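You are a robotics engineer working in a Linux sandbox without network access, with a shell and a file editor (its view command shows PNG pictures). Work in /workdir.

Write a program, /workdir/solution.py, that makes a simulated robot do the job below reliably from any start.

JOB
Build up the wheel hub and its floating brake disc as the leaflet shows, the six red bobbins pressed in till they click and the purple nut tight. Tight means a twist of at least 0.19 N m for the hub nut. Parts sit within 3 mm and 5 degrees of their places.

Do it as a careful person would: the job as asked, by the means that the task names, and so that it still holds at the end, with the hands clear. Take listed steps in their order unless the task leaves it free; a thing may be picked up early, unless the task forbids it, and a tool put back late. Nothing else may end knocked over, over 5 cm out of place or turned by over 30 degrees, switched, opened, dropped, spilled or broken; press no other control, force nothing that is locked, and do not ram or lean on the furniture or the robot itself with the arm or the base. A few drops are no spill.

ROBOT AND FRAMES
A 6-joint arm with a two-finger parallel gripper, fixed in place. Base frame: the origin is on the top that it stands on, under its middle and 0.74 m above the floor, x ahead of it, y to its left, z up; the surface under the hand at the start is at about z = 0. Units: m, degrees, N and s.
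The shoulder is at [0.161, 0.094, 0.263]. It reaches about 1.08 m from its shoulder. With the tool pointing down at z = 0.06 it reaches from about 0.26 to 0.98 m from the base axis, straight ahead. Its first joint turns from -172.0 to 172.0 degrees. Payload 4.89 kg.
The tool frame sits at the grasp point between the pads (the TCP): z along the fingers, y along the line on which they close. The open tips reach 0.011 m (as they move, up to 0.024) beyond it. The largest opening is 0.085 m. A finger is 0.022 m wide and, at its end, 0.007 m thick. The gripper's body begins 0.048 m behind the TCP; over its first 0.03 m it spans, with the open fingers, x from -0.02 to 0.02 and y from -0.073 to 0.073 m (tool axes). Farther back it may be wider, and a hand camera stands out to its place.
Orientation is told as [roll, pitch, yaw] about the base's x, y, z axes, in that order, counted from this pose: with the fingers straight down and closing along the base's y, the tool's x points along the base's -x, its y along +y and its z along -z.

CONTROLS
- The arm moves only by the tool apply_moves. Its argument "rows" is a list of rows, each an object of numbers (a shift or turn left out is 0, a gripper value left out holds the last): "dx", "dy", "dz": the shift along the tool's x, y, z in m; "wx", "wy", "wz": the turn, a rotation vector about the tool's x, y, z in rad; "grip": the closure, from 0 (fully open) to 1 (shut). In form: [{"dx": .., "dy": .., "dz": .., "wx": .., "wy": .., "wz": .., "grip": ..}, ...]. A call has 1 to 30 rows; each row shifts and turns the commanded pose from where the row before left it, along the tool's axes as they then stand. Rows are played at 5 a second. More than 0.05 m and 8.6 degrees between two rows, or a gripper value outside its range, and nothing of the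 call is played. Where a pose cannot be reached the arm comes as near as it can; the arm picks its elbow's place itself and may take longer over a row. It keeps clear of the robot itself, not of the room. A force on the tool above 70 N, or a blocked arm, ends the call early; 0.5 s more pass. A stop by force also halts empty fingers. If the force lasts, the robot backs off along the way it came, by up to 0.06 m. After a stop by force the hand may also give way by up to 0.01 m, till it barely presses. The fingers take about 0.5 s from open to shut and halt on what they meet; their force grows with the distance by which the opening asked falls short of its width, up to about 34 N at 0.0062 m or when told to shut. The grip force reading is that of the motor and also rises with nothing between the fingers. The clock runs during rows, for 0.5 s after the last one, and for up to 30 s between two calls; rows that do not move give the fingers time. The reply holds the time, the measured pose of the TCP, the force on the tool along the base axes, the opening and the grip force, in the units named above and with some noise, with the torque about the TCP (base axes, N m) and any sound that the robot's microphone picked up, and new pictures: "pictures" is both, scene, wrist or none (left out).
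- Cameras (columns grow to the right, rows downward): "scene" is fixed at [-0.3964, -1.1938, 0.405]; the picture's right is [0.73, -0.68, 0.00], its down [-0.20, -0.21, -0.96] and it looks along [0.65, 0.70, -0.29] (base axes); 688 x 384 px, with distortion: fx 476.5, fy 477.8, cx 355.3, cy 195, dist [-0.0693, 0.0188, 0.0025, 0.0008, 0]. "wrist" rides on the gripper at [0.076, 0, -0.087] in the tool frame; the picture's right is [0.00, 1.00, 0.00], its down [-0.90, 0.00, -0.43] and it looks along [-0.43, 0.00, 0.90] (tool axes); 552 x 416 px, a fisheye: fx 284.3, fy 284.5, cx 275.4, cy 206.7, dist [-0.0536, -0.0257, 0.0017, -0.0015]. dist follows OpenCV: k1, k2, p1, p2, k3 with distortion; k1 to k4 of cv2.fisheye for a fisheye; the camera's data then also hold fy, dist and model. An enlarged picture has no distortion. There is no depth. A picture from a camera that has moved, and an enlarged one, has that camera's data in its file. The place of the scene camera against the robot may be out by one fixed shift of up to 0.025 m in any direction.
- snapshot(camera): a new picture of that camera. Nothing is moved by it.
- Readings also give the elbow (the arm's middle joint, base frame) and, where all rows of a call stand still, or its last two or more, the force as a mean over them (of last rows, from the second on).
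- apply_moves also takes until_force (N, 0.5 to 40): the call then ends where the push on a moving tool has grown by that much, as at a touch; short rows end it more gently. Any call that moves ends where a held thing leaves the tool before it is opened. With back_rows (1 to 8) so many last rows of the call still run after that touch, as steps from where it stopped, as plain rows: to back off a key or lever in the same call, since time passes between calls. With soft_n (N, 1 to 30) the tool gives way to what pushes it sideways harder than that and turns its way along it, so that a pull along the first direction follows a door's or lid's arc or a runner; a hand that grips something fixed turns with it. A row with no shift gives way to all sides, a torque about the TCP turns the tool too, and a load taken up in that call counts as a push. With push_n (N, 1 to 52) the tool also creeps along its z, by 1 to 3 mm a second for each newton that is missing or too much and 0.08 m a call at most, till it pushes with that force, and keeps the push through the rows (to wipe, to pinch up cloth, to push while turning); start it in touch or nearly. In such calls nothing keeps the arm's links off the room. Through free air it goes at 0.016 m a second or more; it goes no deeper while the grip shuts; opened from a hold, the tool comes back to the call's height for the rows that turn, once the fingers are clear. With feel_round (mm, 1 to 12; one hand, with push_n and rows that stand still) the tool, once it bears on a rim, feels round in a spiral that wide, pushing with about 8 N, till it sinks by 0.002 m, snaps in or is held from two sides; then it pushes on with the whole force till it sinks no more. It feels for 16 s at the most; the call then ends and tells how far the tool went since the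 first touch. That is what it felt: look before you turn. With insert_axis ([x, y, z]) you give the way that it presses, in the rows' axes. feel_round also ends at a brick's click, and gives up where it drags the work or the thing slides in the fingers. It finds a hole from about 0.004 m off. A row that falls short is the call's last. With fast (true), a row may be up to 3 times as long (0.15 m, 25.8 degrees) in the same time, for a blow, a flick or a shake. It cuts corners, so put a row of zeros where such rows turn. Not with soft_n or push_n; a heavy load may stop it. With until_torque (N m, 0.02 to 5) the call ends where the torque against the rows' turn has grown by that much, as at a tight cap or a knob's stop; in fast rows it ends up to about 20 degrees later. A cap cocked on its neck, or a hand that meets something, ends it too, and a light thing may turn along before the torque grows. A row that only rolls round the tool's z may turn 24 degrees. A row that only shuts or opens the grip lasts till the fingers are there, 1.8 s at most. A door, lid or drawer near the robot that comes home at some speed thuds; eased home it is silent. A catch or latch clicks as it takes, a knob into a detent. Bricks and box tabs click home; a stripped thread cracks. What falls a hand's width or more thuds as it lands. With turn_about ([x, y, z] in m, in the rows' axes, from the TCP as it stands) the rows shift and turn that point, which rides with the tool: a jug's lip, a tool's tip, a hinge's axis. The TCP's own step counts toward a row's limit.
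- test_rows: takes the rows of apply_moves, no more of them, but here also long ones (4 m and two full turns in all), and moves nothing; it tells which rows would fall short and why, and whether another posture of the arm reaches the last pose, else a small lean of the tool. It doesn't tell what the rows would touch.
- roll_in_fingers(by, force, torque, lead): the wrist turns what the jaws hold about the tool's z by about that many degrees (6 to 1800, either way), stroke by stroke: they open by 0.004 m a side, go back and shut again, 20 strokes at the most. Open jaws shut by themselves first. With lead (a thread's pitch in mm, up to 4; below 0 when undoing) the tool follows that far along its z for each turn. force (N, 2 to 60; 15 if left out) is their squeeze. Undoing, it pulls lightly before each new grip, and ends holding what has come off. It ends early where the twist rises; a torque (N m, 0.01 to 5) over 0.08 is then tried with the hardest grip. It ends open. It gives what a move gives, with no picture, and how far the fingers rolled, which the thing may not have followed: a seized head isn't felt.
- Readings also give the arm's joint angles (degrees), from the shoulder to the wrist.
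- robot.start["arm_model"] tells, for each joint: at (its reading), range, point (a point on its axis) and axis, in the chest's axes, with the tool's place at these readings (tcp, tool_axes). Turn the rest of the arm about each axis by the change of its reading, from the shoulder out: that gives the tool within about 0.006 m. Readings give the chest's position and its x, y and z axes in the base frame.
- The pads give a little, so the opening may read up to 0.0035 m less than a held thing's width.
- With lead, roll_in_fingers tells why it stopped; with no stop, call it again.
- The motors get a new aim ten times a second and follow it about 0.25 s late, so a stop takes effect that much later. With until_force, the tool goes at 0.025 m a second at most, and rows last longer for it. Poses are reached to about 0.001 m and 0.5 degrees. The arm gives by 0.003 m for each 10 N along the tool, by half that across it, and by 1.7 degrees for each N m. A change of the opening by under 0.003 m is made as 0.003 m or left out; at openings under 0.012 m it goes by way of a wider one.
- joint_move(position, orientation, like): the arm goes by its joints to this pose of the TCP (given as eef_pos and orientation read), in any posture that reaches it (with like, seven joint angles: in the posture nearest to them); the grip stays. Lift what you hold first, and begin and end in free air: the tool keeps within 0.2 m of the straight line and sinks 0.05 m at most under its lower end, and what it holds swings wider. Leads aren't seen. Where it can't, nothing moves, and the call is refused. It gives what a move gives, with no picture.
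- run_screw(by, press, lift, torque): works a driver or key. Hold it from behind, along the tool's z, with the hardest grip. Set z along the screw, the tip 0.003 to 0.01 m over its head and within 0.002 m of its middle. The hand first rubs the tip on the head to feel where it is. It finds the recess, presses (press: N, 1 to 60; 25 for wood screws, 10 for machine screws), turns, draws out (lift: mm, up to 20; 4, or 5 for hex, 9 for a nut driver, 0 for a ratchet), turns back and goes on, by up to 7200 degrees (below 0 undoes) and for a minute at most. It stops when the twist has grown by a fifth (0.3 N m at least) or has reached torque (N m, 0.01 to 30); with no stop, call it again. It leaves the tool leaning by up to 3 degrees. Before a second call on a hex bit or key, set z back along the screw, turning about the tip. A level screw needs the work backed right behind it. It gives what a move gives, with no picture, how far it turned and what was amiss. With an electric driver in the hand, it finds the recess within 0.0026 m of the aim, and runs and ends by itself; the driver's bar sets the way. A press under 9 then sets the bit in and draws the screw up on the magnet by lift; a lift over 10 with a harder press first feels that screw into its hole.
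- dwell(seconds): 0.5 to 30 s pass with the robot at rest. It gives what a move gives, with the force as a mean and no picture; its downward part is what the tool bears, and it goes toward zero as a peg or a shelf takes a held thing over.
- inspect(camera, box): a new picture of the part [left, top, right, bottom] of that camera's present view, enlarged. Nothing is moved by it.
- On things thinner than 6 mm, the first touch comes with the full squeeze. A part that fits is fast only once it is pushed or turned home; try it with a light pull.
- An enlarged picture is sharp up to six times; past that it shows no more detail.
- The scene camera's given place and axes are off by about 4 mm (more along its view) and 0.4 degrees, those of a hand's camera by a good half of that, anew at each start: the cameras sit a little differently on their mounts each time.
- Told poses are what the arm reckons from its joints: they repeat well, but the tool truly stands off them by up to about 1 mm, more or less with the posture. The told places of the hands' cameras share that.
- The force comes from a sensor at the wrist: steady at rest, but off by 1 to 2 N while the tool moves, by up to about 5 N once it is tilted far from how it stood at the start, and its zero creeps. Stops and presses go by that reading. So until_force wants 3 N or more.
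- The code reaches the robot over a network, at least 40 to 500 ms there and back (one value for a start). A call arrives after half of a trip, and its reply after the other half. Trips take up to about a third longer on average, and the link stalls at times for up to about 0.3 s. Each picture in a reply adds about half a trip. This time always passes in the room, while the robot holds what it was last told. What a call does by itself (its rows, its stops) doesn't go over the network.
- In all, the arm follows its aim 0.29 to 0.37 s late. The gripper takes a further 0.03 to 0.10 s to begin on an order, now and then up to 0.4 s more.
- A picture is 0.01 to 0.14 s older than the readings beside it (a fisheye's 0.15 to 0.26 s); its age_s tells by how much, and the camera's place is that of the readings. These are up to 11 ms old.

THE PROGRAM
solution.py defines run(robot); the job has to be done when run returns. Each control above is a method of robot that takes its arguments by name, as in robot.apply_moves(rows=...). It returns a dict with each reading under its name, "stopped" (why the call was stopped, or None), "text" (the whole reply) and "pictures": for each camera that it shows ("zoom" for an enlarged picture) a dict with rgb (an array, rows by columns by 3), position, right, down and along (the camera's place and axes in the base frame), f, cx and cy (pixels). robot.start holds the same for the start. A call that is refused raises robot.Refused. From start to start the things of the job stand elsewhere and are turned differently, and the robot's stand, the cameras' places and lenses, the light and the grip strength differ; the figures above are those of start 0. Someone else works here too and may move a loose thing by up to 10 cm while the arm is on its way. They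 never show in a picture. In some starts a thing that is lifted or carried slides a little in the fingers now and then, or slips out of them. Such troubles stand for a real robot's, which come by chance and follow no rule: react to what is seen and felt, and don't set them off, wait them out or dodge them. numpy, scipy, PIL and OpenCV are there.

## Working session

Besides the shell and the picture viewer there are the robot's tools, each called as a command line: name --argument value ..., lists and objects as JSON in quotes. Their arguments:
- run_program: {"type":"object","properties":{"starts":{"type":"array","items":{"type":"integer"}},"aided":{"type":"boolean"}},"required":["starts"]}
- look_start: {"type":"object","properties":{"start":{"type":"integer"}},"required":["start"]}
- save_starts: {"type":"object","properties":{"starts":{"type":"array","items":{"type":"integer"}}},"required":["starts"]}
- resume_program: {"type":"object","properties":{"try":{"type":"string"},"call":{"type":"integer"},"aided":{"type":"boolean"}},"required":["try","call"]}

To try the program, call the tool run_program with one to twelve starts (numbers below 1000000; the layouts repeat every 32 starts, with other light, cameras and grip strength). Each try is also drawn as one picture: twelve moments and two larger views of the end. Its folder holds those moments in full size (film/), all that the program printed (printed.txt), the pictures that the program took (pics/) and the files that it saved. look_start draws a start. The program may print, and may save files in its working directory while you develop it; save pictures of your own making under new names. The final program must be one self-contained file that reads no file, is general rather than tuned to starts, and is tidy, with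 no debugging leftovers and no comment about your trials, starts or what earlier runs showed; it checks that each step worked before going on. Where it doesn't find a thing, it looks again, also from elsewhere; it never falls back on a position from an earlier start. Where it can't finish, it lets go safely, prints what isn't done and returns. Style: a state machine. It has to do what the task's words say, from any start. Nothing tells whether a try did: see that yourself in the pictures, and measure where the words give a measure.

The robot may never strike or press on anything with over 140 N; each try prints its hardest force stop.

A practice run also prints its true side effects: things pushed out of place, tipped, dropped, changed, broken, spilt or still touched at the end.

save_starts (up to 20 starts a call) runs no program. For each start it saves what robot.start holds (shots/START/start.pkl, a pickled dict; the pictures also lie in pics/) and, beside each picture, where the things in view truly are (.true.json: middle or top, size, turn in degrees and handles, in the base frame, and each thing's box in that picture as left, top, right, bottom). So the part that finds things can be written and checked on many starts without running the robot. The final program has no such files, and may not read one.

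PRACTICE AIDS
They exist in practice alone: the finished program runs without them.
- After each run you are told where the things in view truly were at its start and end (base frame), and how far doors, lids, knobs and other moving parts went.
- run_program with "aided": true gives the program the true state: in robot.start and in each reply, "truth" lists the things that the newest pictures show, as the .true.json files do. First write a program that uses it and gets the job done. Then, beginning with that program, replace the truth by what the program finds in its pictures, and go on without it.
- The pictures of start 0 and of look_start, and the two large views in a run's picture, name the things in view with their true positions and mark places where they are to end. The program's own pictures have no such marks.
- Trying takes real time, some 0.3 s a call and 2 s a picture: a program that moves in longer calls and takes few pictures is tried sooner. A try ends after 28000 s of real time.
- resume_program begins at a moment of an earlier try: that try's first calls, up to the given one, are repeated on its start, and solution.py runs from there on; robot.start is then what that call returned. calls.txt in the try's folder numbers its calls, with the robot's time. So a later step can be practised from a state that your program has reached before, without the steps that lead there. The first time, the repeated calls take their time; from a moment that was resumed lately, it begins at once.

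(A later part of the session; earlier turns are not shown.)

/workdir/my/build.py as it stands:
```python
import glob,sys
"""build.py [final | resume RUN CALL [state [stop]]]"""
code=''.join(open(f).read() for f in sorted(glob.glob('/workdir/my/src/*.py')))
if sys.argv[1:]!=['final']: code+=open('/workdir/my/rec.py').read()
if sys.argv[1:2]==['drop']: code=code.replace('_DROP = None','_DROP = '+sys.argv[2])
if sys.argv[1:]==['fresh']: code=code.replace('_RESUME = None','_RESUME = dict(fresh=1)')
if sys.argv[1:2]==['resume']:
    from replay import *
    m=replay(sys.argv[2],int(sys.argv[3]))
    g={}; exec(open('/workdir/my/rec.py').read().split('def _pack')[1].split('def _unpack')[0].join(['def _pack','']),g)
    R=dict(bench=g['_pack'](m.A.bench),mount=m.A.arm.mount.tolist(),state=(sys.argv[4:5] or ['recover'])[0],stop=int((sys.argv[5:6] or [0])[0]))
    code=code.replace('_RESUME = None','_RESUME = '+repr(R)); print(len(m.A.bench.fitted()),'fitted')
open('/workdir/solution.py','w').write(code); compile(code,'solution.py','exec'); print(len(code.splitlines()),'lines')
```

```bash
cd /workdir; cat runs/048_start341/dev.txt | cut -c1-170; grep -n "DROP" runs/047_start339/dev.txt | cut -c1-100; grep -n "dwell" runs/047_start339/calls.txt; tail -30 runs/047_start339/dev.txt | cut -c1-140
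```

```text
#0 0s recover 
#1 1189s survey 
#22 1221s take_stock 
   bear[132,-645,0] bear[350,-821,0] spac[437,-880,0] nut[564,-792,0]
   leaflet (165.3,-2.1,0.0)y-0.2t0.0 bobbin board (-150.0,-0.7,0.0)y0.1t0.0 disc rest (-78.0,302.9,0.0)y65.8t0.0
#22 1221s search 
   rec toot (263.0,-377.0,26.2)y-29.3t69.4 d=[4.7,-1.2,5.7] a=69.4 s=0.96
#28 1249s examine toothed ring
   rec toot (263.0,-377.0,26.0)y-29.2t69.3 d=[0.0,0.1,-0.2] a=0.1 s=0.94
#34 1261s approach toothed ring
   park lean 37 yaw -49 open 72 cost 0
   ref toot (262.7,-376.8,26.0)y-29.3t69.3 d=[-0.3,0.2,0.0] a=0.1 s=0.98
#41 1275s carry toothed ring
   ref toot (410.7,-279.9,30.8)y-21.0t0.4 d=[0.9,-0.4,0.8] a=0.4 s=1.00
#44 1281s park toothed ring
      #46 p=[0.4137, -0.2847, 0.0252] F=[-2.1, -0.2, 0.7] M=[0.03, -0.31, -0.19] stopped in row 8: the force on the tool changed by as much as was aske
   left at (410.8,-280.4,1.3)y-21.0t0.3 goal (410.4,-280.1,-0.0)y-20.7t0.0
#48 1290s examine toothed ring
   rec toot (410.4,-280.0,0.4)y-21.0t0.2 d=[-0.4,0.4,-0.9] a=0.5 s=0.97
#55 1300s approach toothed ring
   fit lean 0 yaw -126 open 72 cost 0
   ref toot (410.8,-280.2,0.4)y-21.0t0.0 d=[0.4,-0.2,0.0] a=0.0 s=0.98
#62 1312s carry toothed ring
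   ref toot (330.0,-459.1,120.4)y-29.7t0.1 d=[0.5,0.2,-0.0] a=0.1 s=0.96
#65 1318s lower toothed ring
      #71 p=[0.3299, -0.4601, 0.0778] F=[-0.1, 0.0, 1.6] M=[0.02, -0.02, -0.02] stopped in row 14: the force on the tool changed by as much as was ask
   left at (331.0,-460.2,55.7)y-29.7t0.1 goal (330.1,-460.0,55.0)y-30.0t0.0
#73 1335s examine toothed ring
   rec toot (330.0,-460.2,55.3)y-29.7t0.3 d=[-1.0,0.0,-0.5] a=0.3 s=0.90
Not finished: None. Not fitted: bearing, spacer, bearing, nut.
179:      #511 DROP at [0.5442, -0.148, 0.1794]
207:      #594 DROP at [0.5224, -0.1059, 0.1757]
116:116 240.7 s dwell
514:514 986.4 s dwell
551:551 1067.5 s dwell
599:599 1174.5 s dwell
#773 1627s examine toothed ring
   rec toot (443.2,-187.5,33.2)y4.0t44.0 d=[-14.2,20.4,14.0] a=2.5 s=0.37
   rec toot (454.1,-219.6,23.3)y20.4t55.0 d=[-3.3,-11.6,4.1] a=101.0 s=0.38
Hitch in examine: the toothed ring is not where it was seen
#784 1655s recover toothed ring
#785 1666s survey toothed ring
#803 1693s take_stock toothed ring
   bear[936,-182,-1] bear[420,-434,-1] spac[735,-453,-1] nut[833,-383,-1]
   leaflet (129.6,95.9,0.0)y0.1t0.0 bobbin board (-149.8,-0.8,0.0)y-0.0t0.0 disc rest (2.6,318.6,0.0)y87.1t0.0
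#803 1693s search toothed ring
   rec toot (475.9,-217.3,20.6)y16.5t45.1 d=[18.5,-9.3,1.4] a=1.8 s=0.51
#810 1724s examine toothed ring
   rec toot (469.4,-221.8,35.6)y-58.2t53.7 d=[-6.5,-4.6,15.0] a=98.8 s=0.51
#819 1745s approach toothed ring
   park lean 54 yaw 49 open 72 cost 11
   ref toot (463.9,-225.4,35.6)y-57.3t53.7 d=[-5.5,-3.6,0.0] a=0.7 s=0.22
Hitch in pick: the toothed ring is no longer where it was
#823 1756s recover toothed ring
#824 1761s survey toothed ring
#845 1800s take_stock toothed ring
   bear[421,-431,-1] bear[933,-183,-1] spac[735,-451,-1] nut[833,-381,-1]
   leaflet (129.1,96.5,0.0)y0.1t0.0 bobbin board (-148.2,0.3,0.0)y-0.1t0.0 disc rest (4.2,318.8,0.0)y87.1t0.0
#845 1800s search toothed ring
   rec toot (457.2,-223.1,25.5)y7.2t60.5 d=[-12.3,-1.2,-10.1] a=6.7 s=0.62
#851 1827s examine toothed ring
   rec toot (459.9,-225.6,51.4)y11.4t54.6 d=[2.7,-2.5,25.8] a=115.0 s=0.46
   rec toot (460.1,-224.4,52.5)y18.7t55.0 d=[2.9,-1.3,27.0] a=115.3 s=0.34
Hitch in examine: the toothed ring is not where it was seen
#861 1856s withdraw toothed ring
Not finished: the toothed ring is not where it was seen. Not fitted: toothed ring, bearing, spacer, bearing, nut.
```

```bash
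cd /workdir; python3 my/build.py resume 047_start339 595 recover 9; sed -n 203,214p runs/047_start339/dev.txt | cut -c1-140
```

```text
8 fitted
2261 lines
   fit lean 15 yaw 43 open 72 cost 6
   ref toot (581.4,-178.2,50.7)y-2.8t15.1 d=[0.4,-0.1,0.0] a=0.0 s=0.93
#590 1161s carry toothed ring
      offset 20
      #594 DROP at [0.5224, -0.1059, 0.1757]
Hitch in carry: the toothed ring slipped out of the fingers
#595 1174s recover toothed ring
#596 1179s survey toothed ring
#615 1206s take_stock toothed ring
   bear[935,-183,-1] bear[420,-434,-1] spac[736,-453,-1] nut[833,-383,-1]
   leaflet (130.7,95.5,0.0)y-0.2t0.0 bobbin board (-149.6,-1.1,0.0)y0.0t0.0 disc rest (2.7,317.1,0.0)y87.1t0.0
#615 1206s search toothed ringEnd('out of step at 512: apply_moves vs dwell')
```

resume_program --try "047_start339" --call 599

```text
start 339: the program ran to its end; ended at 1301 s after 61 calls; force stops 0; side effects: none; picture: runs/049_start339/film.png
truly, at the start (base frame, m): disc carrier middle [0.724, -0.256, 0.01], turned 136.0 degrees; floating brake disc middle [0.3, 0.099, 0.024], turned -40.0 degrees; toothed ring middle [0.84, -0.074, 0.005], turned -122.0 degrees; wheel bearing middle [0.419, -0.435, 0.005], turned -50.0 degrees; bearing spacer middle [0.735, -0.454, 0.008], turned -33.0 degrees; wheel bearing middle [0.935, -0.184, 0.005], turned 148.0 degrees; disc bobbin middle [0.34, -0.363, 0.01], turned -7.0 degrees; disc bobbin middle [0.584, -0.273, 0.01], turned 89.0 degrees; disc bobbin middle [0.38, -0.029, 0.01], turned -173.0 degrees; disc bobbin middle [0.605, -0.206, 0.01], turned -16.0 degrees; disc bobbin middle [0.635, -0.444, 0.01], turned -74.0 degrees; disc bobbin middle [0.672, -0.162, 0.01], turned 71.0 degrees;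 hub nut middle [0.832, -0.384, 0.006], turned -76.0 degrees; leaflet middle [0.616, 0.099, 0.133], turned -45.0 degrees; disc rest middle [0.3, 0.099, 0.011], turned -48.0 degrees
truly, at the end (base frame, m): disc carrier middle [0.523, -0.128, 0.046], turned -165.0 degrees; floating brake disc middle [0.524, -0.128, 0.043], turned -45.0 degrees; toothed ring middle [0.523, -0.127, 0.06], turned 160.0 degrees; wheel bearing middle [0.419, -0.435, 0.005], turned -50.0 degrees; bearing spacer middle [0.735, -0.454, 0.008], turned -33.0 degrees; wheel bearing middle [0.935, -0.184, 0.005], turned 148.0 degrees; disc bobbin middle [0.507, -0.188, 0.045], turned -53.0 degrees; disc bobbin middle [0.568, -0.172, 0.045], turned 89.0 degrees; disc bobbin middle [0.462, -0.144, 0.045], turned -172.0 degrees; disc bobbin middle [0.54, -0.067, 0.045], turned 134.0 degrees; disc bobbin middle [0.479, -0.083, 0.045], turned -75.0 degrees; disc bobbin middle [0.584, -0.111, 0.045], turned 71.0 degrees; hub nut middle [0.832, -0.384, 0.006], turned -76.0 degrees; leaflet middle [0.616, 0.099, 0.133], turned -45.0 degrees; bobbin board middle [0.417, -0.233, 0.009], turned -45.0 degrees; disc rest middle [0.301, 0.099, 0.011], turned -48.0 degrees
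Not finished: None. Not fitted: bearing, spacer, b
```

```bash
cd /workdir; cat runs/049_start339/dev.txt | cut -c1-140; python3 my/build.py final; python3 my/lint.py; cp solution.py my/final_c.py; grep -n "development\|_RESUME\|pickle\|open(" solution.py
```

```text
#0 0s recover 
#1 1180s survey 
#22 1216s take_stock 
   bear[421,-432,-1] bear[933,-183,-1] spac[735,-451,-1] nut[833,-381,-1]
   leaflet (129.0,96.6,0.0)y0.1t0.0 bobbin board (-148.3,0.4,0.0)y-0.0t0.0 disc rest (4.1,318.8,0.0)y87.1t0.0
#22 1216s search 
   rec toot (523.1,-55.8,50.9)y2.0t13.1 d=[4.0,6.6,1.0] a=13.1 s=0.91
#30 1248s examine toothed ring
   rec toot (523.0,-55.7,51.1)y2.0t13.2 d=[-0.1,0.1,0.1] a=0.2 s=0.92
#36 1258s approach toothed ring
   fit lean 13 yaw -27 open 72 cost 4
   ref toot (522.9,-56.0,51.1)y2.0t13.2 d=[-0.1,-0.3,0.0] a=0.0 s=0.98
#43 1271s carry toothed ring
   ref toot (524.7,-124.1,121.3)y0.6t0.9 d=[0.3,1.5,0.5] a=0.8 s=0.96
#46 1276s lower toothed ring
      #50 p=[0.523, -0.1273, 0.0771] F=[0.8, -0.4, -0.3] M=[0.05, 0.11, 0.05] stopped in row 11: the force on the tool changed by as much as
   left at (523.0,-126.0,55.6)y0.6t0.8 goal (523.4,-126.0,54.5)y0.0t0.0
#52 1290s examine toothed ring
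   rec toot (522.9,-125.8,54.6)y0.8t0.2 d=[-0.0,0.2,-1.1] a=0.9 s=0.92
Not finished: None. Not fitted: bearing, spacer, bearing, nut.
2135 lines
2135 lines; >100:210 >110:78 >120:0 >130:0
```

run_program --starts '[342,343,344,345,346,347,348,349,350,351]' --aided false

```text
start 342: the program ran to its end; ended at 1468 s after 696 calls; force stops 0; side effects: none; picture: runs/050_start342/film.png
truly, at the start (base frame, m): disc carrier middle [0.343, -0.668, 0.01], turned -176.0 degrees; floating brake disc middle [0.324, -0.173, 0.024], turned -104.0 degrees; toothed ring middle [0.288, -0.841, 0.005], turned 14.0 degrees; wheel bearing middle [0.196, -0.731, 0.005], turned -170.0 degrees; bearing spacer middle [0.391, -0.92, 0.008], turned 54.0 degrees; wheel bearing middle [0.495, -0.725, 0.005], turned -46.0 degrees; disc bobbin middle [0.319, -0.552, 0.01], turned -145.0 degrees; disc bobbin middle [0.108, -0.283, 0.01], turned -17.0 degrees; disc bobbin middle [0.38, -0.407, 0.018], turned -9.0 degrees; disc bobbin middle [0.371, -0.567, 0.01], turned 49.0 degrees; disc bobbin middle [0.049, -0.526, 0.01], turned -177.0 degrees; disc bobbin middle [0.054, -0.432, 0.01], turned -167.0 degrees; hub nut middle [0.509, -0.927, 0.006], turned -16.0 degrees; bobbin board middle [0.18, -0.46, 0.009], turned -90.0 degrees; disc rest middle [0.324, -0.173, 0.011], turned -112.0 degrees; leaflet middle [0.577, -0.437, 0.133], turned -89.0 degrees
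truly, at the end (base frame, m): disc carrier middle [0.33, -0.46, 0.046], turned 150.0 degrees; floating brake disc middle [0.33, -0.46, 0.043], turned -150.0 degrees; toothed ring middle [0.33, -0.46, 0.06], turned 15.0 degrees; wheel bearing middle [0.33, -0.46, 0.069], turned -165.0 degrees; bearing spacer middle [0.33, -0.46, 0.082], turned 56.0 degrees; wheel bearing middle [0.33, -0.46, 0.094], turned -46.0 degrees; disc bobbin middle [0.276, -0.491, 0.045], turned -145.0 degrees; disc bobbin middle [0.276, -0.428, 0.045], turned -17.0 degrees; disc bobbin middle [0.385, -0.429, 0.045], turned -8.0 degrees; disc bobbin middle [0.385, -0.492, 0.045], turned 49.0 degrees; disc bobbin middle [0.331, -0.397, 0.045], turned -123.0 degrees; disc bobbin middle [0.33, -0.523, 0.045], turned -168.0 degrees; hub nut middle [0.33, -0.46, 0.106], turned -18.0 degrees; leaflet middle [0.577, -0.437, 0.133], turned -89.0 degrees; bobbin board middle [0.18, -0.46, 0.009], turned -90.0 degrees; disc rest middle [0.325, -0.174, 0.011], turned -112.0 degrees
Hitch in carry: the bearing slipped out of the fingers
The hub is built up: all six bobbins have clicked and the nut is tight.

start 343: the program ran to its end; ended at 1404 s after 667 calls; force stops 0; side effects: none; picture: runs/050_start343/film.png
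truly, at the start (base frame, m): disc carrier middle [0.682, -0.201, 0.01], turned 139.0 degrees; floating brake disc middle [0.285, 0.139, 0.024], turned -37.0 degrees; toothed ring middle [0.842, -0.446, 0.005], turned -43.0 degrees; wheel bearing middle [0.919, -0.15, 0.005], turned -169.0 degrees; bearing spacer middle [0.944, -0.316, 0.008], turned 112.0 degrees; wheel bearing middle [0.811, -0.335, 0.005], turned -82.0 degrees; disc bobbin middle [0.358, -0.243, 0.01], turned -77.0 degrees; disc bobbin middle [0.647, -0.018, 0.01], turned -128.0 degrees; disc bobbin middle [0.37, 0.005, 0.01], turned -15.0 degrees; disc bobbin middle [0.619, -0.046, 0.01], turned -85.0 degrees; disc bobbin middle [0.493, 0.054, 0.01], turned -95.0 degrees; disc bobbin middle [0.548, -0.274, 0.01], turned -173.0 degrees; hub nut middle [0.843, -0.103, 0.006], turned 113.0 degrees; bobbin board middle [0.417, -0.163, 0.009], turned -45.0 degrees
truly, at the end (base frame, m): disc carrier middle [0.523, -0.056, 0.046], turned -165.0 degrees; floating brake disc middle [0.523, -0.056, 0.043], turned 15.0 degrees; toothed ring middle [0.524, -0.057, 0.06], turned -37.0 degrees; wheel bearing middle [0.523, -0.057, 0.094], turned -171.0 degrees; bearing spacer middle [0.523, -0.057, 0.082], turned 113.0 degrees; wheel bearing middle [0.523, -0.057, 0.069], turned -81.0 degrees; disc bobbin middle [0.568, -0.101, 0.045], turned -32.0 degrees; disc bobbin middle [0.584, -0.04, 0.045], turned -128.0 degrees; disc bobbin middle [0.463, -0.073, 0.045], turned -15.0 degrees; disc bobbin middle [0.479, -0.012, 0.045], turned -84.0 degrees; disc bobbin middle [0.539, 0.005, 0.045], turned -50.0 degrees; disc bobbin middle [0.507, -0.117, 0.045], turned -173.0 degrees; hub nut middle [0.523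, -0.057, 0.106], turned 120.0 degrees; bobbin board middle [0.417, -0.163, 0.009], turned -45.0 degrees; disc rest middle [0.285, 0.139, 0.011], turned -45.0 degrees; leaflet middle [0.696, 0.129, 0.133], turned -44.0 degrees
Hitch in examine: the bobbin is not where it was seen
The hub is built up: all six bobbins have clicked and the nut is tight.

start 344: the program ran to its end; ended at 1188 s after 604 calls; force stops 0; side effects: none; picture: runs/050_start344/film.png
truly, at the start (base frame, m): disc carrier middle [0.131, 0.665, 0.01], turned 52.0 degrees; floating brake disc middle [-0.136, 0.278, 0.024], turned 45.0 degrees; toothed ring middle [0.272, 0.595, 0.005], turned 58.0 degrees; wheel bearing middle [0.391, 0.868, 0.005], turned -97.0 degrees; bearing spacer middle [0.192, 0.552, 0.008], turned -64.0 degrees; wheel bearing middle [0.407, 0.663, 0.005], turned 41.0 degrees; disc bobbin middle [0.002, 0.371, 0.01], turned -67.0 degrees; disc bobbin middle [0.257, 0.614, 0.019], turned 8.0 degrees; disc bobbin middle [0.305, 0.395, 0.01], turned -154.0 degrees; disc bobbin middle [-0.01, 0.442, 0.01], turned -117.0 degrees; disc bobbin middle [0.019, 0.234, 0.01], turned -114.0 degrees; disc bobbin middle [0.223, 0.359, 0.01], turned 110.0 degrees; hub nut middle [0.276, 0.795, 0.006], turned 57.0 degrees; leaflet middle [-0.126, 0.706, 0.133], turned 45.0 degrees; disc rest middle [-0.136, 0.278, 0.011], turned 37.0 degrees
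truly, at the end (base frame, m): disc carrier middle [0.057, 0.523, 0.046], turned 45.0 degrees; floating brake disc middle [0.057, 0.523, 0.043], turned 45.0 degrees; toothed ring middle [0.057, 0.523, 0.06], turned 67.0 degrees; wheel bearing middle [0.056, 0.523, 0.094], turned -98.0 degrees; bearing spacer middle [0.057, 0.523, 0.082], turned -64.0 degrees; wheel bearing middle [0.057, 0.523, 0.069], turned 42.0 degrees; disc bobbin middle [0.012, 0.479, 0.045], turned -67.0 degrees; disc bobbin middle [0.101, 0.568, 0.045], turned 9.0 degrees; disc bobbin middle [0.073, 0.462, 0.045], turned 161.0 degrees; disc bobbin middle [-0.004, 0.539, 0.045], turned -117.0 degrees; disc bobbin middle [0.04, 0.584, 0.045], turned -114.0 degrees; disc bobbin middle [0.117, 0.507, 0.045], turned 140.0 degrees; hub nut middle [0.057, 0.523, 0.106], turned 65.0 degrees; leaflet middle [-0.126, 0.706, 0.133], turned 45.0 degrees; bobbin board middle [0.163, 0.417, 0.009], turned 45.0 degrees; disc rest middle [-0.136, 0.278, 0.011], turned 37.0 degrees
Hitch in pick: the bearing is no longer where it was
The hub is built up: all six bobbins have clicked and the nut is tight.

start 345: the program ran to its end; ended at 1578 s after 667 calls; force stops 1, the hardest at 70 N; side effects: none; picture: runs/050_start345/film.png
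truly, at the start (base frame, m): disc carrier middle [0.704, 0.421, 0.01], turned 81.0 degrees; floating brake disc middle [0.1, 0.256, 0.024], turned 11.0 degrees; toothed ring middle [0.313, 0.017, 0.005], turned -118.0 degrees; wheel bearing middle [0.875, 0.226, 0.005], turned -108.0 degrees; bearing spacer middle [0.747, 0.269, 0.008], turned -118.0 degrees; wheel bearing middle [0.543, -0.027, 0.005], turned -124.0 degrees; disc bobbin middle [0.419, 0.223, 0.018], turned 72.0 degrees; disc bobbin middle [0.505, 0.084, 0.01], turned -11.0 degrees; disc bobbin middle [0.618, 0.257, 0.01], turned -40.0 degrees; disc bobbin middle [0.317, 0.277, 0.01], turned -175.0 degrees; disc bobbin middle [0.244, 0.075, 0.01], turned 93.0 degrees; disc bobbin middle [0.465, 0.263, 0.018], turned 77.0 degrees; hub nut middle [0.838, 0.329, 0.006], turned 19.0 degrees; leaflet middle [0.376, 0.51, 0.133], turned 1.0 degrees; bobbin board middle [0.41, 0.13, 0.009], turned 0.0 degrees
truly, at the end (base frame, m): disc carrier middle [0.41, 0.28, 0.046], turned 120.0 degrees; floating brake disc middle [0.41, 0.28, 0.043], turned 0.0 degrees; toothed ring middle [0.41, 0.28, 0.06], turned -124.0 degrees; wheel bearing middle [0.41, 0.28, 0.094], turned -92.0 degrees; bearing spacer middle [0.41, 0.28, 0.082], turned -118.0 degrees; wheel bearing middle [0.41, 0.28, 0.069], turned -122.0 degrees; disc bobbin middle [0.379, 0.335, 0.045], turned 71.0 degrees; disc bobbin middle [0.379, 0.226, 0.045], turned -13.0 degrees; disc bobbin middle [0.442, 0.225, 0.045], turned -42.0 degrees; disc bobbin middle [0.347, 0.28, 0.045], turned -176.0 degrees; disc bobbin middle [0.442, 0.335, 0.045], turned 94.0 degrees; disc bobbin middle [0.473, 0.28, 0.045], turned 56.0 degrees; hub nut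 middle [0.41, 0.28, 0.106], turned 19.0 degrees; bobbin board middle [0.41, 0.13, 0.009], turned 0.0 degrees; disc rest middle [0.1, 0.256, 0.011], turned 3.0 degrees; leaflet middle [0.376, 0.51, 0.133], turned 1.0 degrees
Hitch in pick: the bearing is no longer where it was
The hub is built up: all six bobbins have clicked and the nut is tight.

start 346: the program ran to its end; ended at 1495 s after 745 calls; force stops 0; side effects: none; picture: runs/050_start346/film.png
truly, at the start (base frame, m): disc carrier middle [0.725, -0.173, 0.01], turned -31.0 degrees; floating brake disc middle [0.286, 0.117, 0.024], turned -53.0 degrees; toothed ring middle [0.802, -0.325, 0.005], turned -140.0 degrees; wheel bearing middle [0.46, -0.303, 0.005], turned -140.0 degrees; bearing spacer middle [0.864, -0.092, 0.008], turned -31.0 degrees; wheel bearing middle [0.557, -0.486, 0.005], turned -47.0 degrees; disc bobbin middle [0.408, -0.042, 0.008], turned 42.0 degrees; disc bobbin middle [0.635, -0.024, 0.01], turned 25.0 degrees; disc bobbin middle [0.594, -0.133, 0.01], turned -26.0 degrees; disc bobbin middle [0.464, -0.035, 0.018], turned 32.0 degrees; disc bobbin middle [0.608, -0.303, 0.01], turned -125.0 degrees; disc bobbin middle [0.61, -0.211, 0.01], turned -109.0 degrees; hub nut middle [0.978, -0.187, 0.006], turned -18.0 degrees; bobbin board middle [0.417, -0.163, 0.009], turned -45.0 degrees; leaflet middle [0.706, 0.126, 0.133], turned -45.0 degrees
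truly, at the end (base frame, m): disc carrier middle [0.523, -0.056, 0.046], turned -45.0 degrees; floating brake disc middle [0.524, -0.056, 0.043], turned 15.0 degrees; toothed ring middle [0.523, -0.057, 0.06], turned -132.0 degrees; wheel bearing middle [0.523, -0.057, 0.069], turned -139.0 degrees; bearing spacer middle [0.523, -0.056, 0.082], turned -32.0 degrees; wheel bearing middle [0.524, -0.056, 0.094], turned -47.0 degrees; disc bobbin middle [0.462, -0.072, 0.045], turned 48.0 degrees; disc bobbin middle [0.479, -0.012, 0.045], turned 125.0 degrees; disc bobbin middle [0.584, -0.04, 0.045], turned 4.0 degrees; disc bobbin middle [0.54, 0.004, 0.045], turned 31.0 degrees; disc bobbin middle [0.507, -0.117, 0.045], turned -95.0 degrees; disc bobbin middle [0.568, -0.101, 0.045], turned -124.0 degrees; hub nut middle [0.523, -0.057, 0.106], turned -13.0 degrees; leaflet middle [0.706, 0.126, 0.133], turned -45.0 degrees; bobbin board middle [0.417, -0.163, 0.009], turned -45.0 degrees; disc rest middle [0.286, 0.117, 0.011], turned -61.0 degrees
Hitch in carry: the bobbin slipped out of the fingers
The hub is built up: all six bobbins have clicked and the nut is tight.

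start 347: the program ran to its end; ended at 1363 s after 594 calls; force stops 0; side effects: none; picture: runs/050_start347/film.png
truly, at the start (base frame, m): disc carrier middle [0.39, -0.638, 0.01], turned -77.0 degrees; floating brake disc middle [0.241, -0.11, 0.024], turned -101.0 degrees; toothed ring middle [0.258, -0.526, 0.005], turned 84.0 degrees; wheel bearing middle [0.121, -0.619, 0.005], turned -154.0 degrees; bearing spacer middle [0.144, -0.717, 0.008], turned 80.0 degrees; wheel bearing middle [0.257, -0.716, 0.005], turned -161.0 degrees; disc bobbin middle [0.338, -0.263, 0.01], turned 103.0 degrees; disc bobbin middle [0.129, -0.428, 0.01], turned 112.0 degrees; disc bobbin middle [0.119, -0.497, 0.01], turned 30.0 degrees; disc bobbin middle [0.256, -0.416, 0.018], turned 86.0 degrees; disc bobbin middle [0.39, -0.301, 0.008], turned -109.0 degrees; disc bobbin middle [0.153, -0.797, 0.01], turned 14.0 degrees; hub nut middle [0.528, -0.732, 0.006], turned -109.0 degrees; leaflet middle [0.589, -0.41, 0.133], turned -90.0 degrees; disc rest middle [0.241, -0.11, 0.011], turned -109.0 degrees
truly, at the end (base frame, m): disc carrier middle [0.33, -0.41, 0.046], turned -90.0 degrees; floating brake disc middle [0.33, -0.41, 0.043], turned -30.0 degrees; toothed ring middle [0.33, -0.41, 0.06], turned 89.0 degrees; wheel bearing middle [0.33, -0.41, 0.069], turned -152.0 degrees; bearing spacer middle [0.33, -0.41, 0.082], turned 80.0 degrees; wheel bearing middle [0.33, -0.41, 0.094], turned -161.0 degrees; disc bobbin middle [0.33, -0.347, 0.045], turned 102.0 degrees; disc bobbin middle [0.276, -0.378, 0.045], turned 111.0 degrees; disc bobbin middle [0.275, -0.441, 0.045], turned 31.0 degrees; disc bobbin middle [0.33, -0.473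, 0.045], turned 130.0 degrees; disc bobbin middle [0.385, -0.379, 0.045], turned 97.0 degrees; disc bobbin middle [0.384, -0.442, 0.045], turned 15.0 degrees; hub nut middle [0.33, -0.41, 0.106], turned -101.0 degrees; leaflet middle [0.589, -0.41, 0.133], turned -90.0 degrees; bobbin board middle [0.18, -0.41, 0.009], turned -90.0 degrees; disc rest middle [0.241, -0.11, 0.011], turned -109.0 degrees
The hub is built up: all six bobbins have clicked and the nut is tight.

start 348: the program ran to its end; ended at 1491 s after 710 calls; force stops 0; side effects: none; picture: runs/050_start348/film.png
truly, at the start (base frame, m): disc carrier middle [0.381, -0.71, 0.01], turned -50.0 degrees; floating brake disc middle [0.323, -0.175, 0.024], turned -112.0 degrees; toothed ring middle [0.098, -0.654, 0.005], turned 7.0 degrees; wheel bearing middle [0.428, -0.929, 0.005], turned -163.0 degrees; bearing spacer middle [0.239, -0.676, 0.008], turned -113.0 degrees; wheel bearing middle [0.161, -0.864, 0.005], turned -128.0 degrees; disc bobbin middle [0.346, -0.393, 0.018], turned 120.0 degrees; disc bobbin middle [0.435, -0.345, 0.01], turned 136.0 degrees; disc bobbin middle [0.35, -0.35, 0.01], turned 78.0 degrees; disc bobbin middle [0.106, -0.45, 0.01], turned 144.0 degrees; disc bobbin middle [0.368, -0.555, 0.01], turned 135.0 degrees; disc bobbin middle [0.119, -0.658, 0.019], turned -66.0 degrees; hub nut middle [0.558, -0.743, 0.006], turned -10.0 degrees; leaflet middle [0.589, -0.46, 0.133], turned -90.0 degrees; disc rest middle [0.323, -0.175, 0.011], turned -120.0 degrees
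truly, at the end (base frame, m): disc carrier middle [0.33, -0.46, 0.046], turned -90.0 degrees; floating brake disc middle [0.33, -0.46, 0.043], turned -150.0 degrees; toothed ring middle [0.33, -0.46, 0.06], turned 1.0 degrees; wheel bearing middle [0.33, -0.46, 0.094], turned -163.0 degrees; bearing spacer middle [0.33, -0.46, 0.082], turned -113.0 degrees; wheel bearing middle [0.33, -0.46, 0.069], turned -127.0 degrees; disc bobbin middle [0.384, -0.429, 0.045], turned 150.0 degrees; disc bobbin middle [0.33, -0.523, 0.045], turned 92.0 degrees; disc bobbin middle [0.33, -0.397, 0.045], turned 78.0 degrees; disc bobbin middle [0.275, -0.429, 0.045], turned 143.0 degrees; disc bobbin middle [0.385, -0.492, 0.045], turned 133.0 degrees; disc bobbin middle [0.275, -0.492, 0.045], turned -66.0 degrees; hub nut middle [0.33, -0.46, 0.106], turned 5.0 degrees; bobbin board middle [0.18, -0.46, 0.009], turned -90.0 degrees; disc rest middle [0.323, -0.175, 0.011], turned -120.0 degrees; leaflet middle [0.589, -0.46, 0.133], turned -90.0 degrees
Hitch in examine: the bobbin is not where it was seen
The hub is built up: all six bobbins have clicked and the nut is tight.

start 349: the program ran to its end; ended at 1189 s after 598 calls; force stops 0; side effects: none; picture: runs/050_start349/film.png
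truly, at the start (base frame, m): disc carrier middle [0.276, -0.644, 0.01], turned 167.0 degrees; floating brake disc middle [0.239, -0.165, 0.024], turned -101.0 degrees; toothed ring middle [0.234, -0.819, 0.005], turned -122.0 degrees; wheel bearing middle [0.101, -0.902, 0.005], turned -157.0 degrees; bearing spacer middle [0.152, -0.629, 0.008], turned 3.0 degrees; wheel bearing middle [0.445, -0.761, 0.005], turned 23.0 degrees; disc bobbin middle [0.011, -0.686, 0.01], turned -130.0 degrees; disc bobbin middle [0.336, -0.52, 0.01], turned -153.0 degrees; disc bobbin middle [-0.03, -0.484, 0.01], turned -29.0 degrees; disc bobbin middle [0.094, -0.788, 0.01], turned 98.0 degrees; disc bobbin middle [0.153, -0.702, 0.01], turned 63.0 degrees; disc bobbin middle [0.146, -0.34, 0.01], turned -158.0 degrees; hub nut middle [0.41, -0.932, 0.006], turned 18.0 degrees; leaflet middle [0.48, -0.462, 0.133], turned -91.0 degrees; disc rest middle [0.239, -0.165, 0.011], turned -109.0 degrees; bobbin board middle [0.08, -0.46, 0.009], turned -90.0 degrees
truly, at the end (base frame, m): disc carrier middle [0.23, -0.46, 0.046], turned 150.0 degrees; floating brake disc middle [0.23, -0.46, 0.043], turned -90.0 degrees; toothed ring middle [0.23, -0.46, 0.06], turned -133.0 degrees; wheel bearing middle [0.23, -0.46, 0.094], turned -157.0 degrees; bearing spacer middle [0.23, -0.46, 0.082], turned 2.0 degrees; wheel bearing middle [0.23, -0.46, 0.069], turned 25.0 degrees; disc bobbin middle [0.176, -0.429, 0.045], turned -116.0 degrees; disc bobbin middle [0.285, -0.429, 0.045], turned -154.0 degrees; disc bobbin middle [0.176, -0.492, 0.045], turned -29.0 degrees; disc bobbin middle [0.285, -0.492, 0.045], turned 83.0 degrees; disc bobbin middle [0.23, -0.523, 0.045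], turned 63.0 degrees; disc bobbin middle [0.23, -0.397, 0.045], turned -158.0 degrees; hub nut middle [0.23, -0.46, 0.106], turned -38.0 degrees; leaflet middle [0.48, -0.462, 0.133], turned -91.0 degrees; bobbin board middle [0.08, -0.46, 0.009], turned -90.0 degrees; disc rest middle [0.239, -0.165, 0.011], turned -109.0 degrees
The hub is built up: all six bobbins have clicked and the nut is tight.

start 350: the program ran to its end; ended at 1311 s after 682 calls; force stops 0; side effects: none; picture: runs/050_start350/film.png
truly, at the start (base frame, m): disc carrier middle [0.729, -0.202, 0.01], turned -131.0 degrees; floating brake disc middle [0.306, 0.144, 0.024], turned -41.0 degrees; toothed ring middle [0.59, -0.161, 0.005], turned -25.0 degrees; wheel bearing middle [0.491, -0.34, 0.005], turned 60.0 degrees; bearing spacer middle [0.644, -0.344, 0.008], turned -13.0 degrees; wheel bearing middle [0.569, -0.469, 0.005], turned 156.0 degrees; disc bobbin middle [0.309, -0.202, 0.01], turned 57.0 degrees; disc bobbin middle [0.483, -0.155, 0.01], turned 100.0 degrees; disc bobbin middle [0.591, 0.056, 0.01], turned -26.0 degrees; disc bobbin middle [0.456, 0.076, 0.01], turned 81.0 degrees; disc bobbin middle [0.831, -0.29, 0.01], turned 28.0 degrees; disc bobbin middle [0.394, -0.241, 0.01], turned -53.0 degrees; hub nut middle [0.928, -0.202, 0.006], turned -176.0 degrees; bobbin board middle [0.417, -0.163, 0.009], turned -45.0 degrees; leaflet middle [0.706, 0.126, 0.133], turned -45.0 degrees; disc rest middle [0.306, 0.144, 0.011], turned -49.0 degrees
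truly, at the end (base frame, m): disc carrier middle [0.523, -0.057, 0.046], turned -166.0 degrees; floating brake disc middle [0.524, -0.057, 0.043], turned 14.0 degrees; toothed ring middle [0.523, -0.057, 0.06], turned -16.0 degrees; wheel bearing middle [0.524, -0.057, 0.069], turned 60.0 degrees; bearing spacer middle [0.523, -0.056, 0.082], turned 0.0 degrees; wheel bearing middle [0.524, -0.057, 0.094], turned 155.0 degrees; disc bobbin middle [0.462, -0.072, 0.045], turned 42.0 degrees; disc bobbin middle [0.567, -0.102, 0.045], turned 96.0 degrees; disc bobbin middle [0.54, 0.004, 0.045], turned -72.0 degrees; disc bobbin middle [0.479, -0.012, 0.045], turned 95.0 degrees; disc bobbin middle [0.584, -0.041, 0.045], turned 29.0 degrees; disc bobbin middle [0.506, -0.117, 0.045], turned -53.0 degrees; hub nut middle [0.523, -0.057, 0.106], turned -162.0 degrees; leaflet middle [0.706, 0.126, 0.133], turned -45.0 degrees; bobbin board middle [0.417, -0.163, 0.009], turned -45.0 degrees; disc rest middle [0.306, 0.145, 0.011], turned -49.0 degrees
Hitch in carry: the nut slipped out of the fingers
Hitch in examine: the nut is not where it was seen
The hub is built up: all six bobbins have clicked and the nut is tight.

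start 351: the program ran to its end; ended at 1652 s after 719 calls; force stops 0; side effects: none; picture: runs/050_start351/film.png
truly, at the start (base frame, m): disc carrier middle [0.327, -0.638, 0.01], turned -99.0 degrees; floating brake disc middle [0.272, -0.173, 0.024], turned -111.0 degrees; toothed ring middle [0.116, -0.785, 0.005], turned 11.0 degrees; wheel bearing middle [0.104, -0.691, 0.005], turned 60.0 degrees; bearing spacer middle [0.12, -0.907, 0.008], turned 22.0 degrees; wheel bearing middle [0.284, -0.903, 0.005], turned 105.0 degrees; disc bobbin middle [0.185, -0.473, 0.01], turned -166.0 degrees; disc bobbin middle [0.319, -0.347, 0.01], turned -19.0 degrees; disc bobbin middle [0.371, -0.484, 0.008], turned -99.0 degrees; disc bobbin middle [0.365, -0.337, 0.01], turned 49.0 degrees; disc bobbin middle [-0.009, -0.406, 0.01], turned -167.0 degrees; disc bobbin middle [0.322, -0.749, 0.01], turned -73.0 degrees; hub nut middle [0.551, -0.86, 0.006], turned -80.0 degrees; disc rest middle [0.272, -0.173, 0.011], turned -119.0 degrees; leaflet middle [0.539, -0.46, 0.133], turned -90.0 degrees
truly, at the end (base frame, m): disc carrier middle [0.28, -0.46, 0.046], turned -90.0 degrees; floating brake disc middle [0.28, -0.46, 0.043], turned -30.0 degrees; toothed ring middle [0.28, -0.46, 0.06], turned 15.0 degrees; wheel bearing middle [0.28, -0.46, 0.069], turned 60.0 degrees; wheel bearing middle [0.28, -0.46, 0.094], turned 59.0 degrees; disc bobbin middle [0.225, -0.491, 0.045], turned -167.0 degrees; disc bobbin middle [0.335, -0.429, 0.045], turned -78.0 degrees; disc bobbin middle [0.225, -0.428, 0.045], turned -158.0 degrees; disc bobbin middle [0.28, -0.397, 0.045], turned 49.0 degrees; disc bobbin middle [0.334, -0.492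, 0.045], turned -137.0 degrees; disc bobbin middle [0.28, -0.523, 0.045], turned -75.0 degrees; hub nut middle [0.28, -0.46, 0.106], turned -69.0 degrees; bobbin board middle [0.13, -0.46, 0.009], turned -90.0 degrees; disc rest middle [0.272, -0.173, 0.011], turned -119.0 degrees; leaflet middle [0.539, -0.46, 0.133], turned -90.0 degrees
Hitch in carry: there is no way to put the bobbin down
The hub is built up: all six bobbins have clicked and the nut is tight.
```

```bash
cd /workdir; ls runs/050_start345; cat runs/050_start345/printed.txt; head -5 runs/050_start345/calls.txt; grep -v "apply_moves$\|test_rows$\|inspect$\|snapshot$" runs/050_start345/calls.txt | head -20; cat my/replay.py; cat my/health.py
```

```text
calls.txt
film
film.png
pics
printed.txt
solution.py
Hitch in pick: the bearing is no longer where it was
The hub is built up: all six bobbins have clicked and the nut is tight.
1 0.3 s test_rows
2 3.9 s apply_moves
3 4.3 s test_rows
4 6.6 s apply_moves
5 7.0 s snapshot
655 1508.5 s roll_in_fingers
656 1554.6 s roll_in_fingers
"""replay.py RUN [src]: feeds a try's replies to its own solution.py (or to the present source); keeps every fit in FITS."""
from dev import *
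import io,contextlib,os
class End(Exception): pass
def load_log(run):
    log=pickle.load(open(f'/workdir/runs/{run}/log.pkl','rb'))
    files=sorted(glob.glob(f'/workdir/runs/{run}/pics/*.png'),key=lambda f:(int(os.path.basename(f).split('_')[0]),f))
    it=iter(files)
    for n,(name,kw,r) in enumerate(log):
        for c in sorted(r['pictures']):
            f=next(it); assert f.endswith(c+'.png'),(f,c,n); r['pictures'][c]['file']=f
    return log
def with_rgb(r):
    for p in r['pictures'].values():
        if 'rgb' not in p: p['rgb']=cv2.imread(p['file'])[...,::-1].copy()
    return r
class Replay:
    class Refused(Exception): pass
    def __init__(s,log,upto): s.log,s.n,s.upto=log,0,upto; s.start=with_rgb(log[0][2])
    def __getattr__(s,name):
        def call(**kw):
            s.n+=1
            if s.n>=len(s.log) or s.n>s.upto: raise End('end')
            if s.log[s.n][0]!=name: raise End(f'out of step at {s.n}: {name} vs {s.log[s.n][0]}')
            return with_rgb(s.log[s.n][2])
        return call
def replay(run,upto=10**6,present=False,quiet=True):
    src=''.join(open(f).read() for f in sorted(glob.glob('/workdir/my/src/*.py')))+open('/workdir/my/rec.py').read() if present else open(f'/workdir/runs/{run}/solution.py').read()
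    m=types.ModuleType('rp'); sys.modules['rp']=m; exec(compile(src,'rp.py','exec'),m.__dict__)
    m.FITS=[]; rec=m._Rec(Replay(load_log(run),upto)); m._HOOK=lambda *a:m.FITS.append((rec.n,)+a)
    m.A=m._begin(rec) if hasattr(m,"_begin") else m.Assembly(rec)
    with contextlib.redirect_stdout(io.StringIO() if quiet else sys.stdout):
        try: m.A.run()
        except Exception as e: print(repr(e),file=sys.stderr)
    return m
def views_at(run,ns,mount=None):
    """the pictures of these calls as views of the present source"""
    log=load_log(run); out=[]
    if mount is None:
        t=re.search(r'mount \[(.*?)\] \[(.*?)\]',open(glob.glob(f'/workdir/runs/{run}/[dp][er][vi]*.txt')[0]).read()); mount=np.r_[np.array(t[1].split(),float)/1000,np.radians(np.array(t[2].split(),float))]
    for n in ns:
        r=[x[2] for x in log[:n+1] if 'eef_pos' in x[2] and x[0]=='apply_moves' or x[0] in('start','roll_in_fingers')][-1]
        out.append(View(list(with_rgb(log[n][2])['pictures'].values())[-1],tool_of(r),r['opening'],mount))
    return out
def pics(run): return [(n,os.path.basename(p['file'])) for n,(a,k,r) in enumerate(load_log(run)) for p in r['pictures'].values()]
def calls(run,a,b):
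    for n,(name,kw,r) in enumerate(load_log(run)):
        if a<=n<=b:
            if name=='apply_moves':
                rows=kw['rows']; s=sum(np.array([x.get(k,0) for k in('dx','dy','dz')]) for x in rows)*1000
                print(n,len(rows),s.round(1),rows[0].get('grip',''),kw.get('until_force',''),r['eef_pos'],r['orientation'],r['contact_force'],r['opening'],r['grasp_force'],(r['stopped'] or '')[:40])
            else: print(n,name)
def overlay(m,fits,out='my/a.png',cols=4,size=400):
    ims=[]
    for n,name,views,shape,pose,r,a,k in fits:
        sh=getattr(sol,[x for x in dir(sol) if isinstance(getattr(sol,x),Shape) and getattr(sol,x).name==shape.name][0])
        for v in views:
            im=draw(v,[(sh,r[0])]); cv2.putText(im,f'#{n} {name} {r[1]:.2f}',(6,22),0,.7,(255,255,255),2); ims.append(im)
    mont(ims,out,cols,size)
"""health.py GLOB: near-misses in tries with the recorder."""
import sys,glob,re,pickle,numpy as np
for d in sorted(sum((glob.glob('/workdir/runs/'+g) for g in sys.argv[1:]),[])):
    t=open(d+'/dev.txt').read().splitlines(); L=pickle.load(open(d+'/log.pkl','rb'))
    st=[(int(l.split()[0][1:]),l.split()[2],' '.join(l.split()[3:])[:4]) for l in t if l[:1]=='#']
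    def at(n): return ([s for s in st if s[0]<n] or [(0,'','')])[-1]
    big=[f"#{n}{at(n)[1][:4]}.{at(n)[2]}{np.linalg.norm(r['contact_force']):.0f}" for n,(a,k,r) in enumerate(L) if a=='apply_moves' and np.linalg.norm(r['contact_force'])>12 and at(n)[1]!='press']
    low=[l.split()[0]+'.'+l.split()[1]+l.split('s=')[1][1:4] for l in t if ' s=' in l and float(l.split('s=')[1][:4])<0.56]
    c=lambda s:sum(x[1]==s for x in st)
    snaps=sum('snap' in l for l in t)
    press=max([r['contact_force'][2] for n,(a,k,r) in enumerate(L) if a=='apply_moves' and at(n)[1]=='press'] or [0])
    rolls=[(r['stopped'] or '-')[:0]+('T' if 'torque' in (r['stopped'] or '') else '-') for a,k,r in L if a=='roll_in_fingers']
    print(d.split('/')[-1],f"low{c('lower')} park{c('park')} press{c('press')}/{snaps}@{press:.0f} roll{''.join(rolls)} surv{c('survey')} srch{c('search')}",'F:',*big,'fit:',*low)
```

View /workdir/runs/050_start351/film.png

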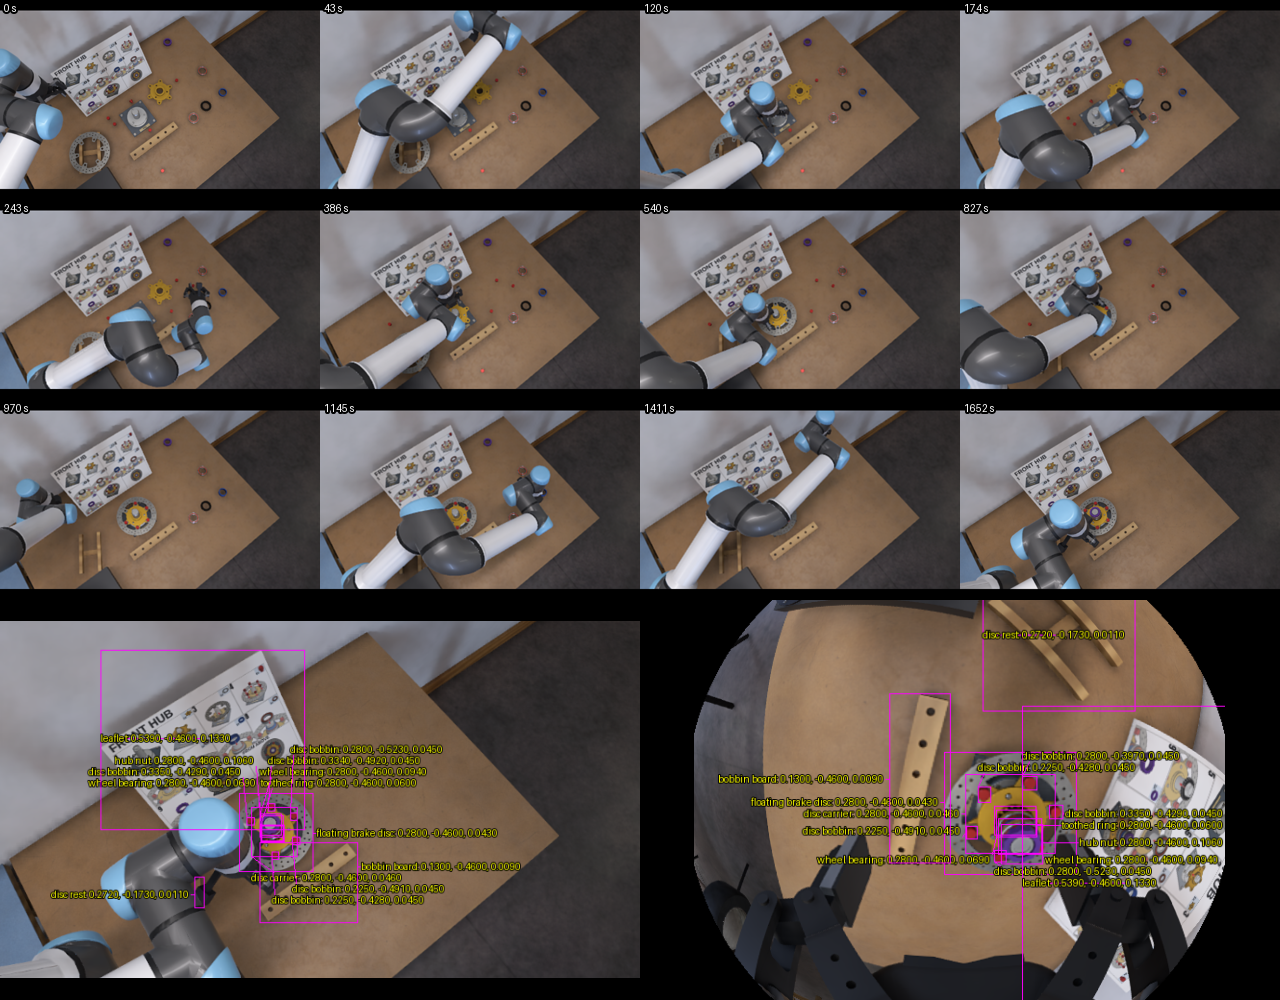

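View /workdir/runs/050_start345/film.png

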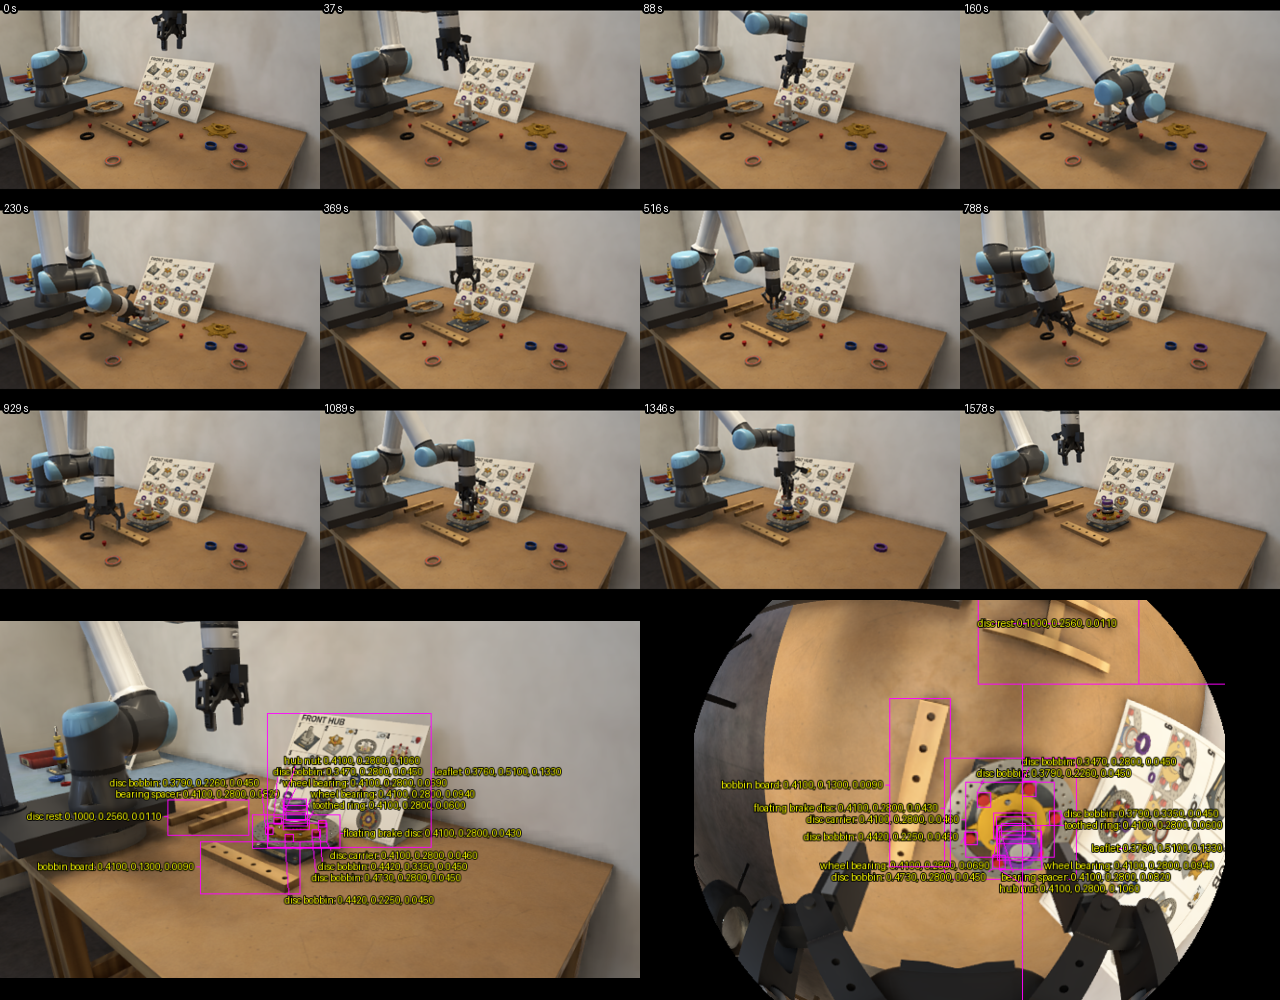

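```bash
cd /workdir; python3 my/build.py; grep -c . solution.py
```

```text
2261 lines
1887
```

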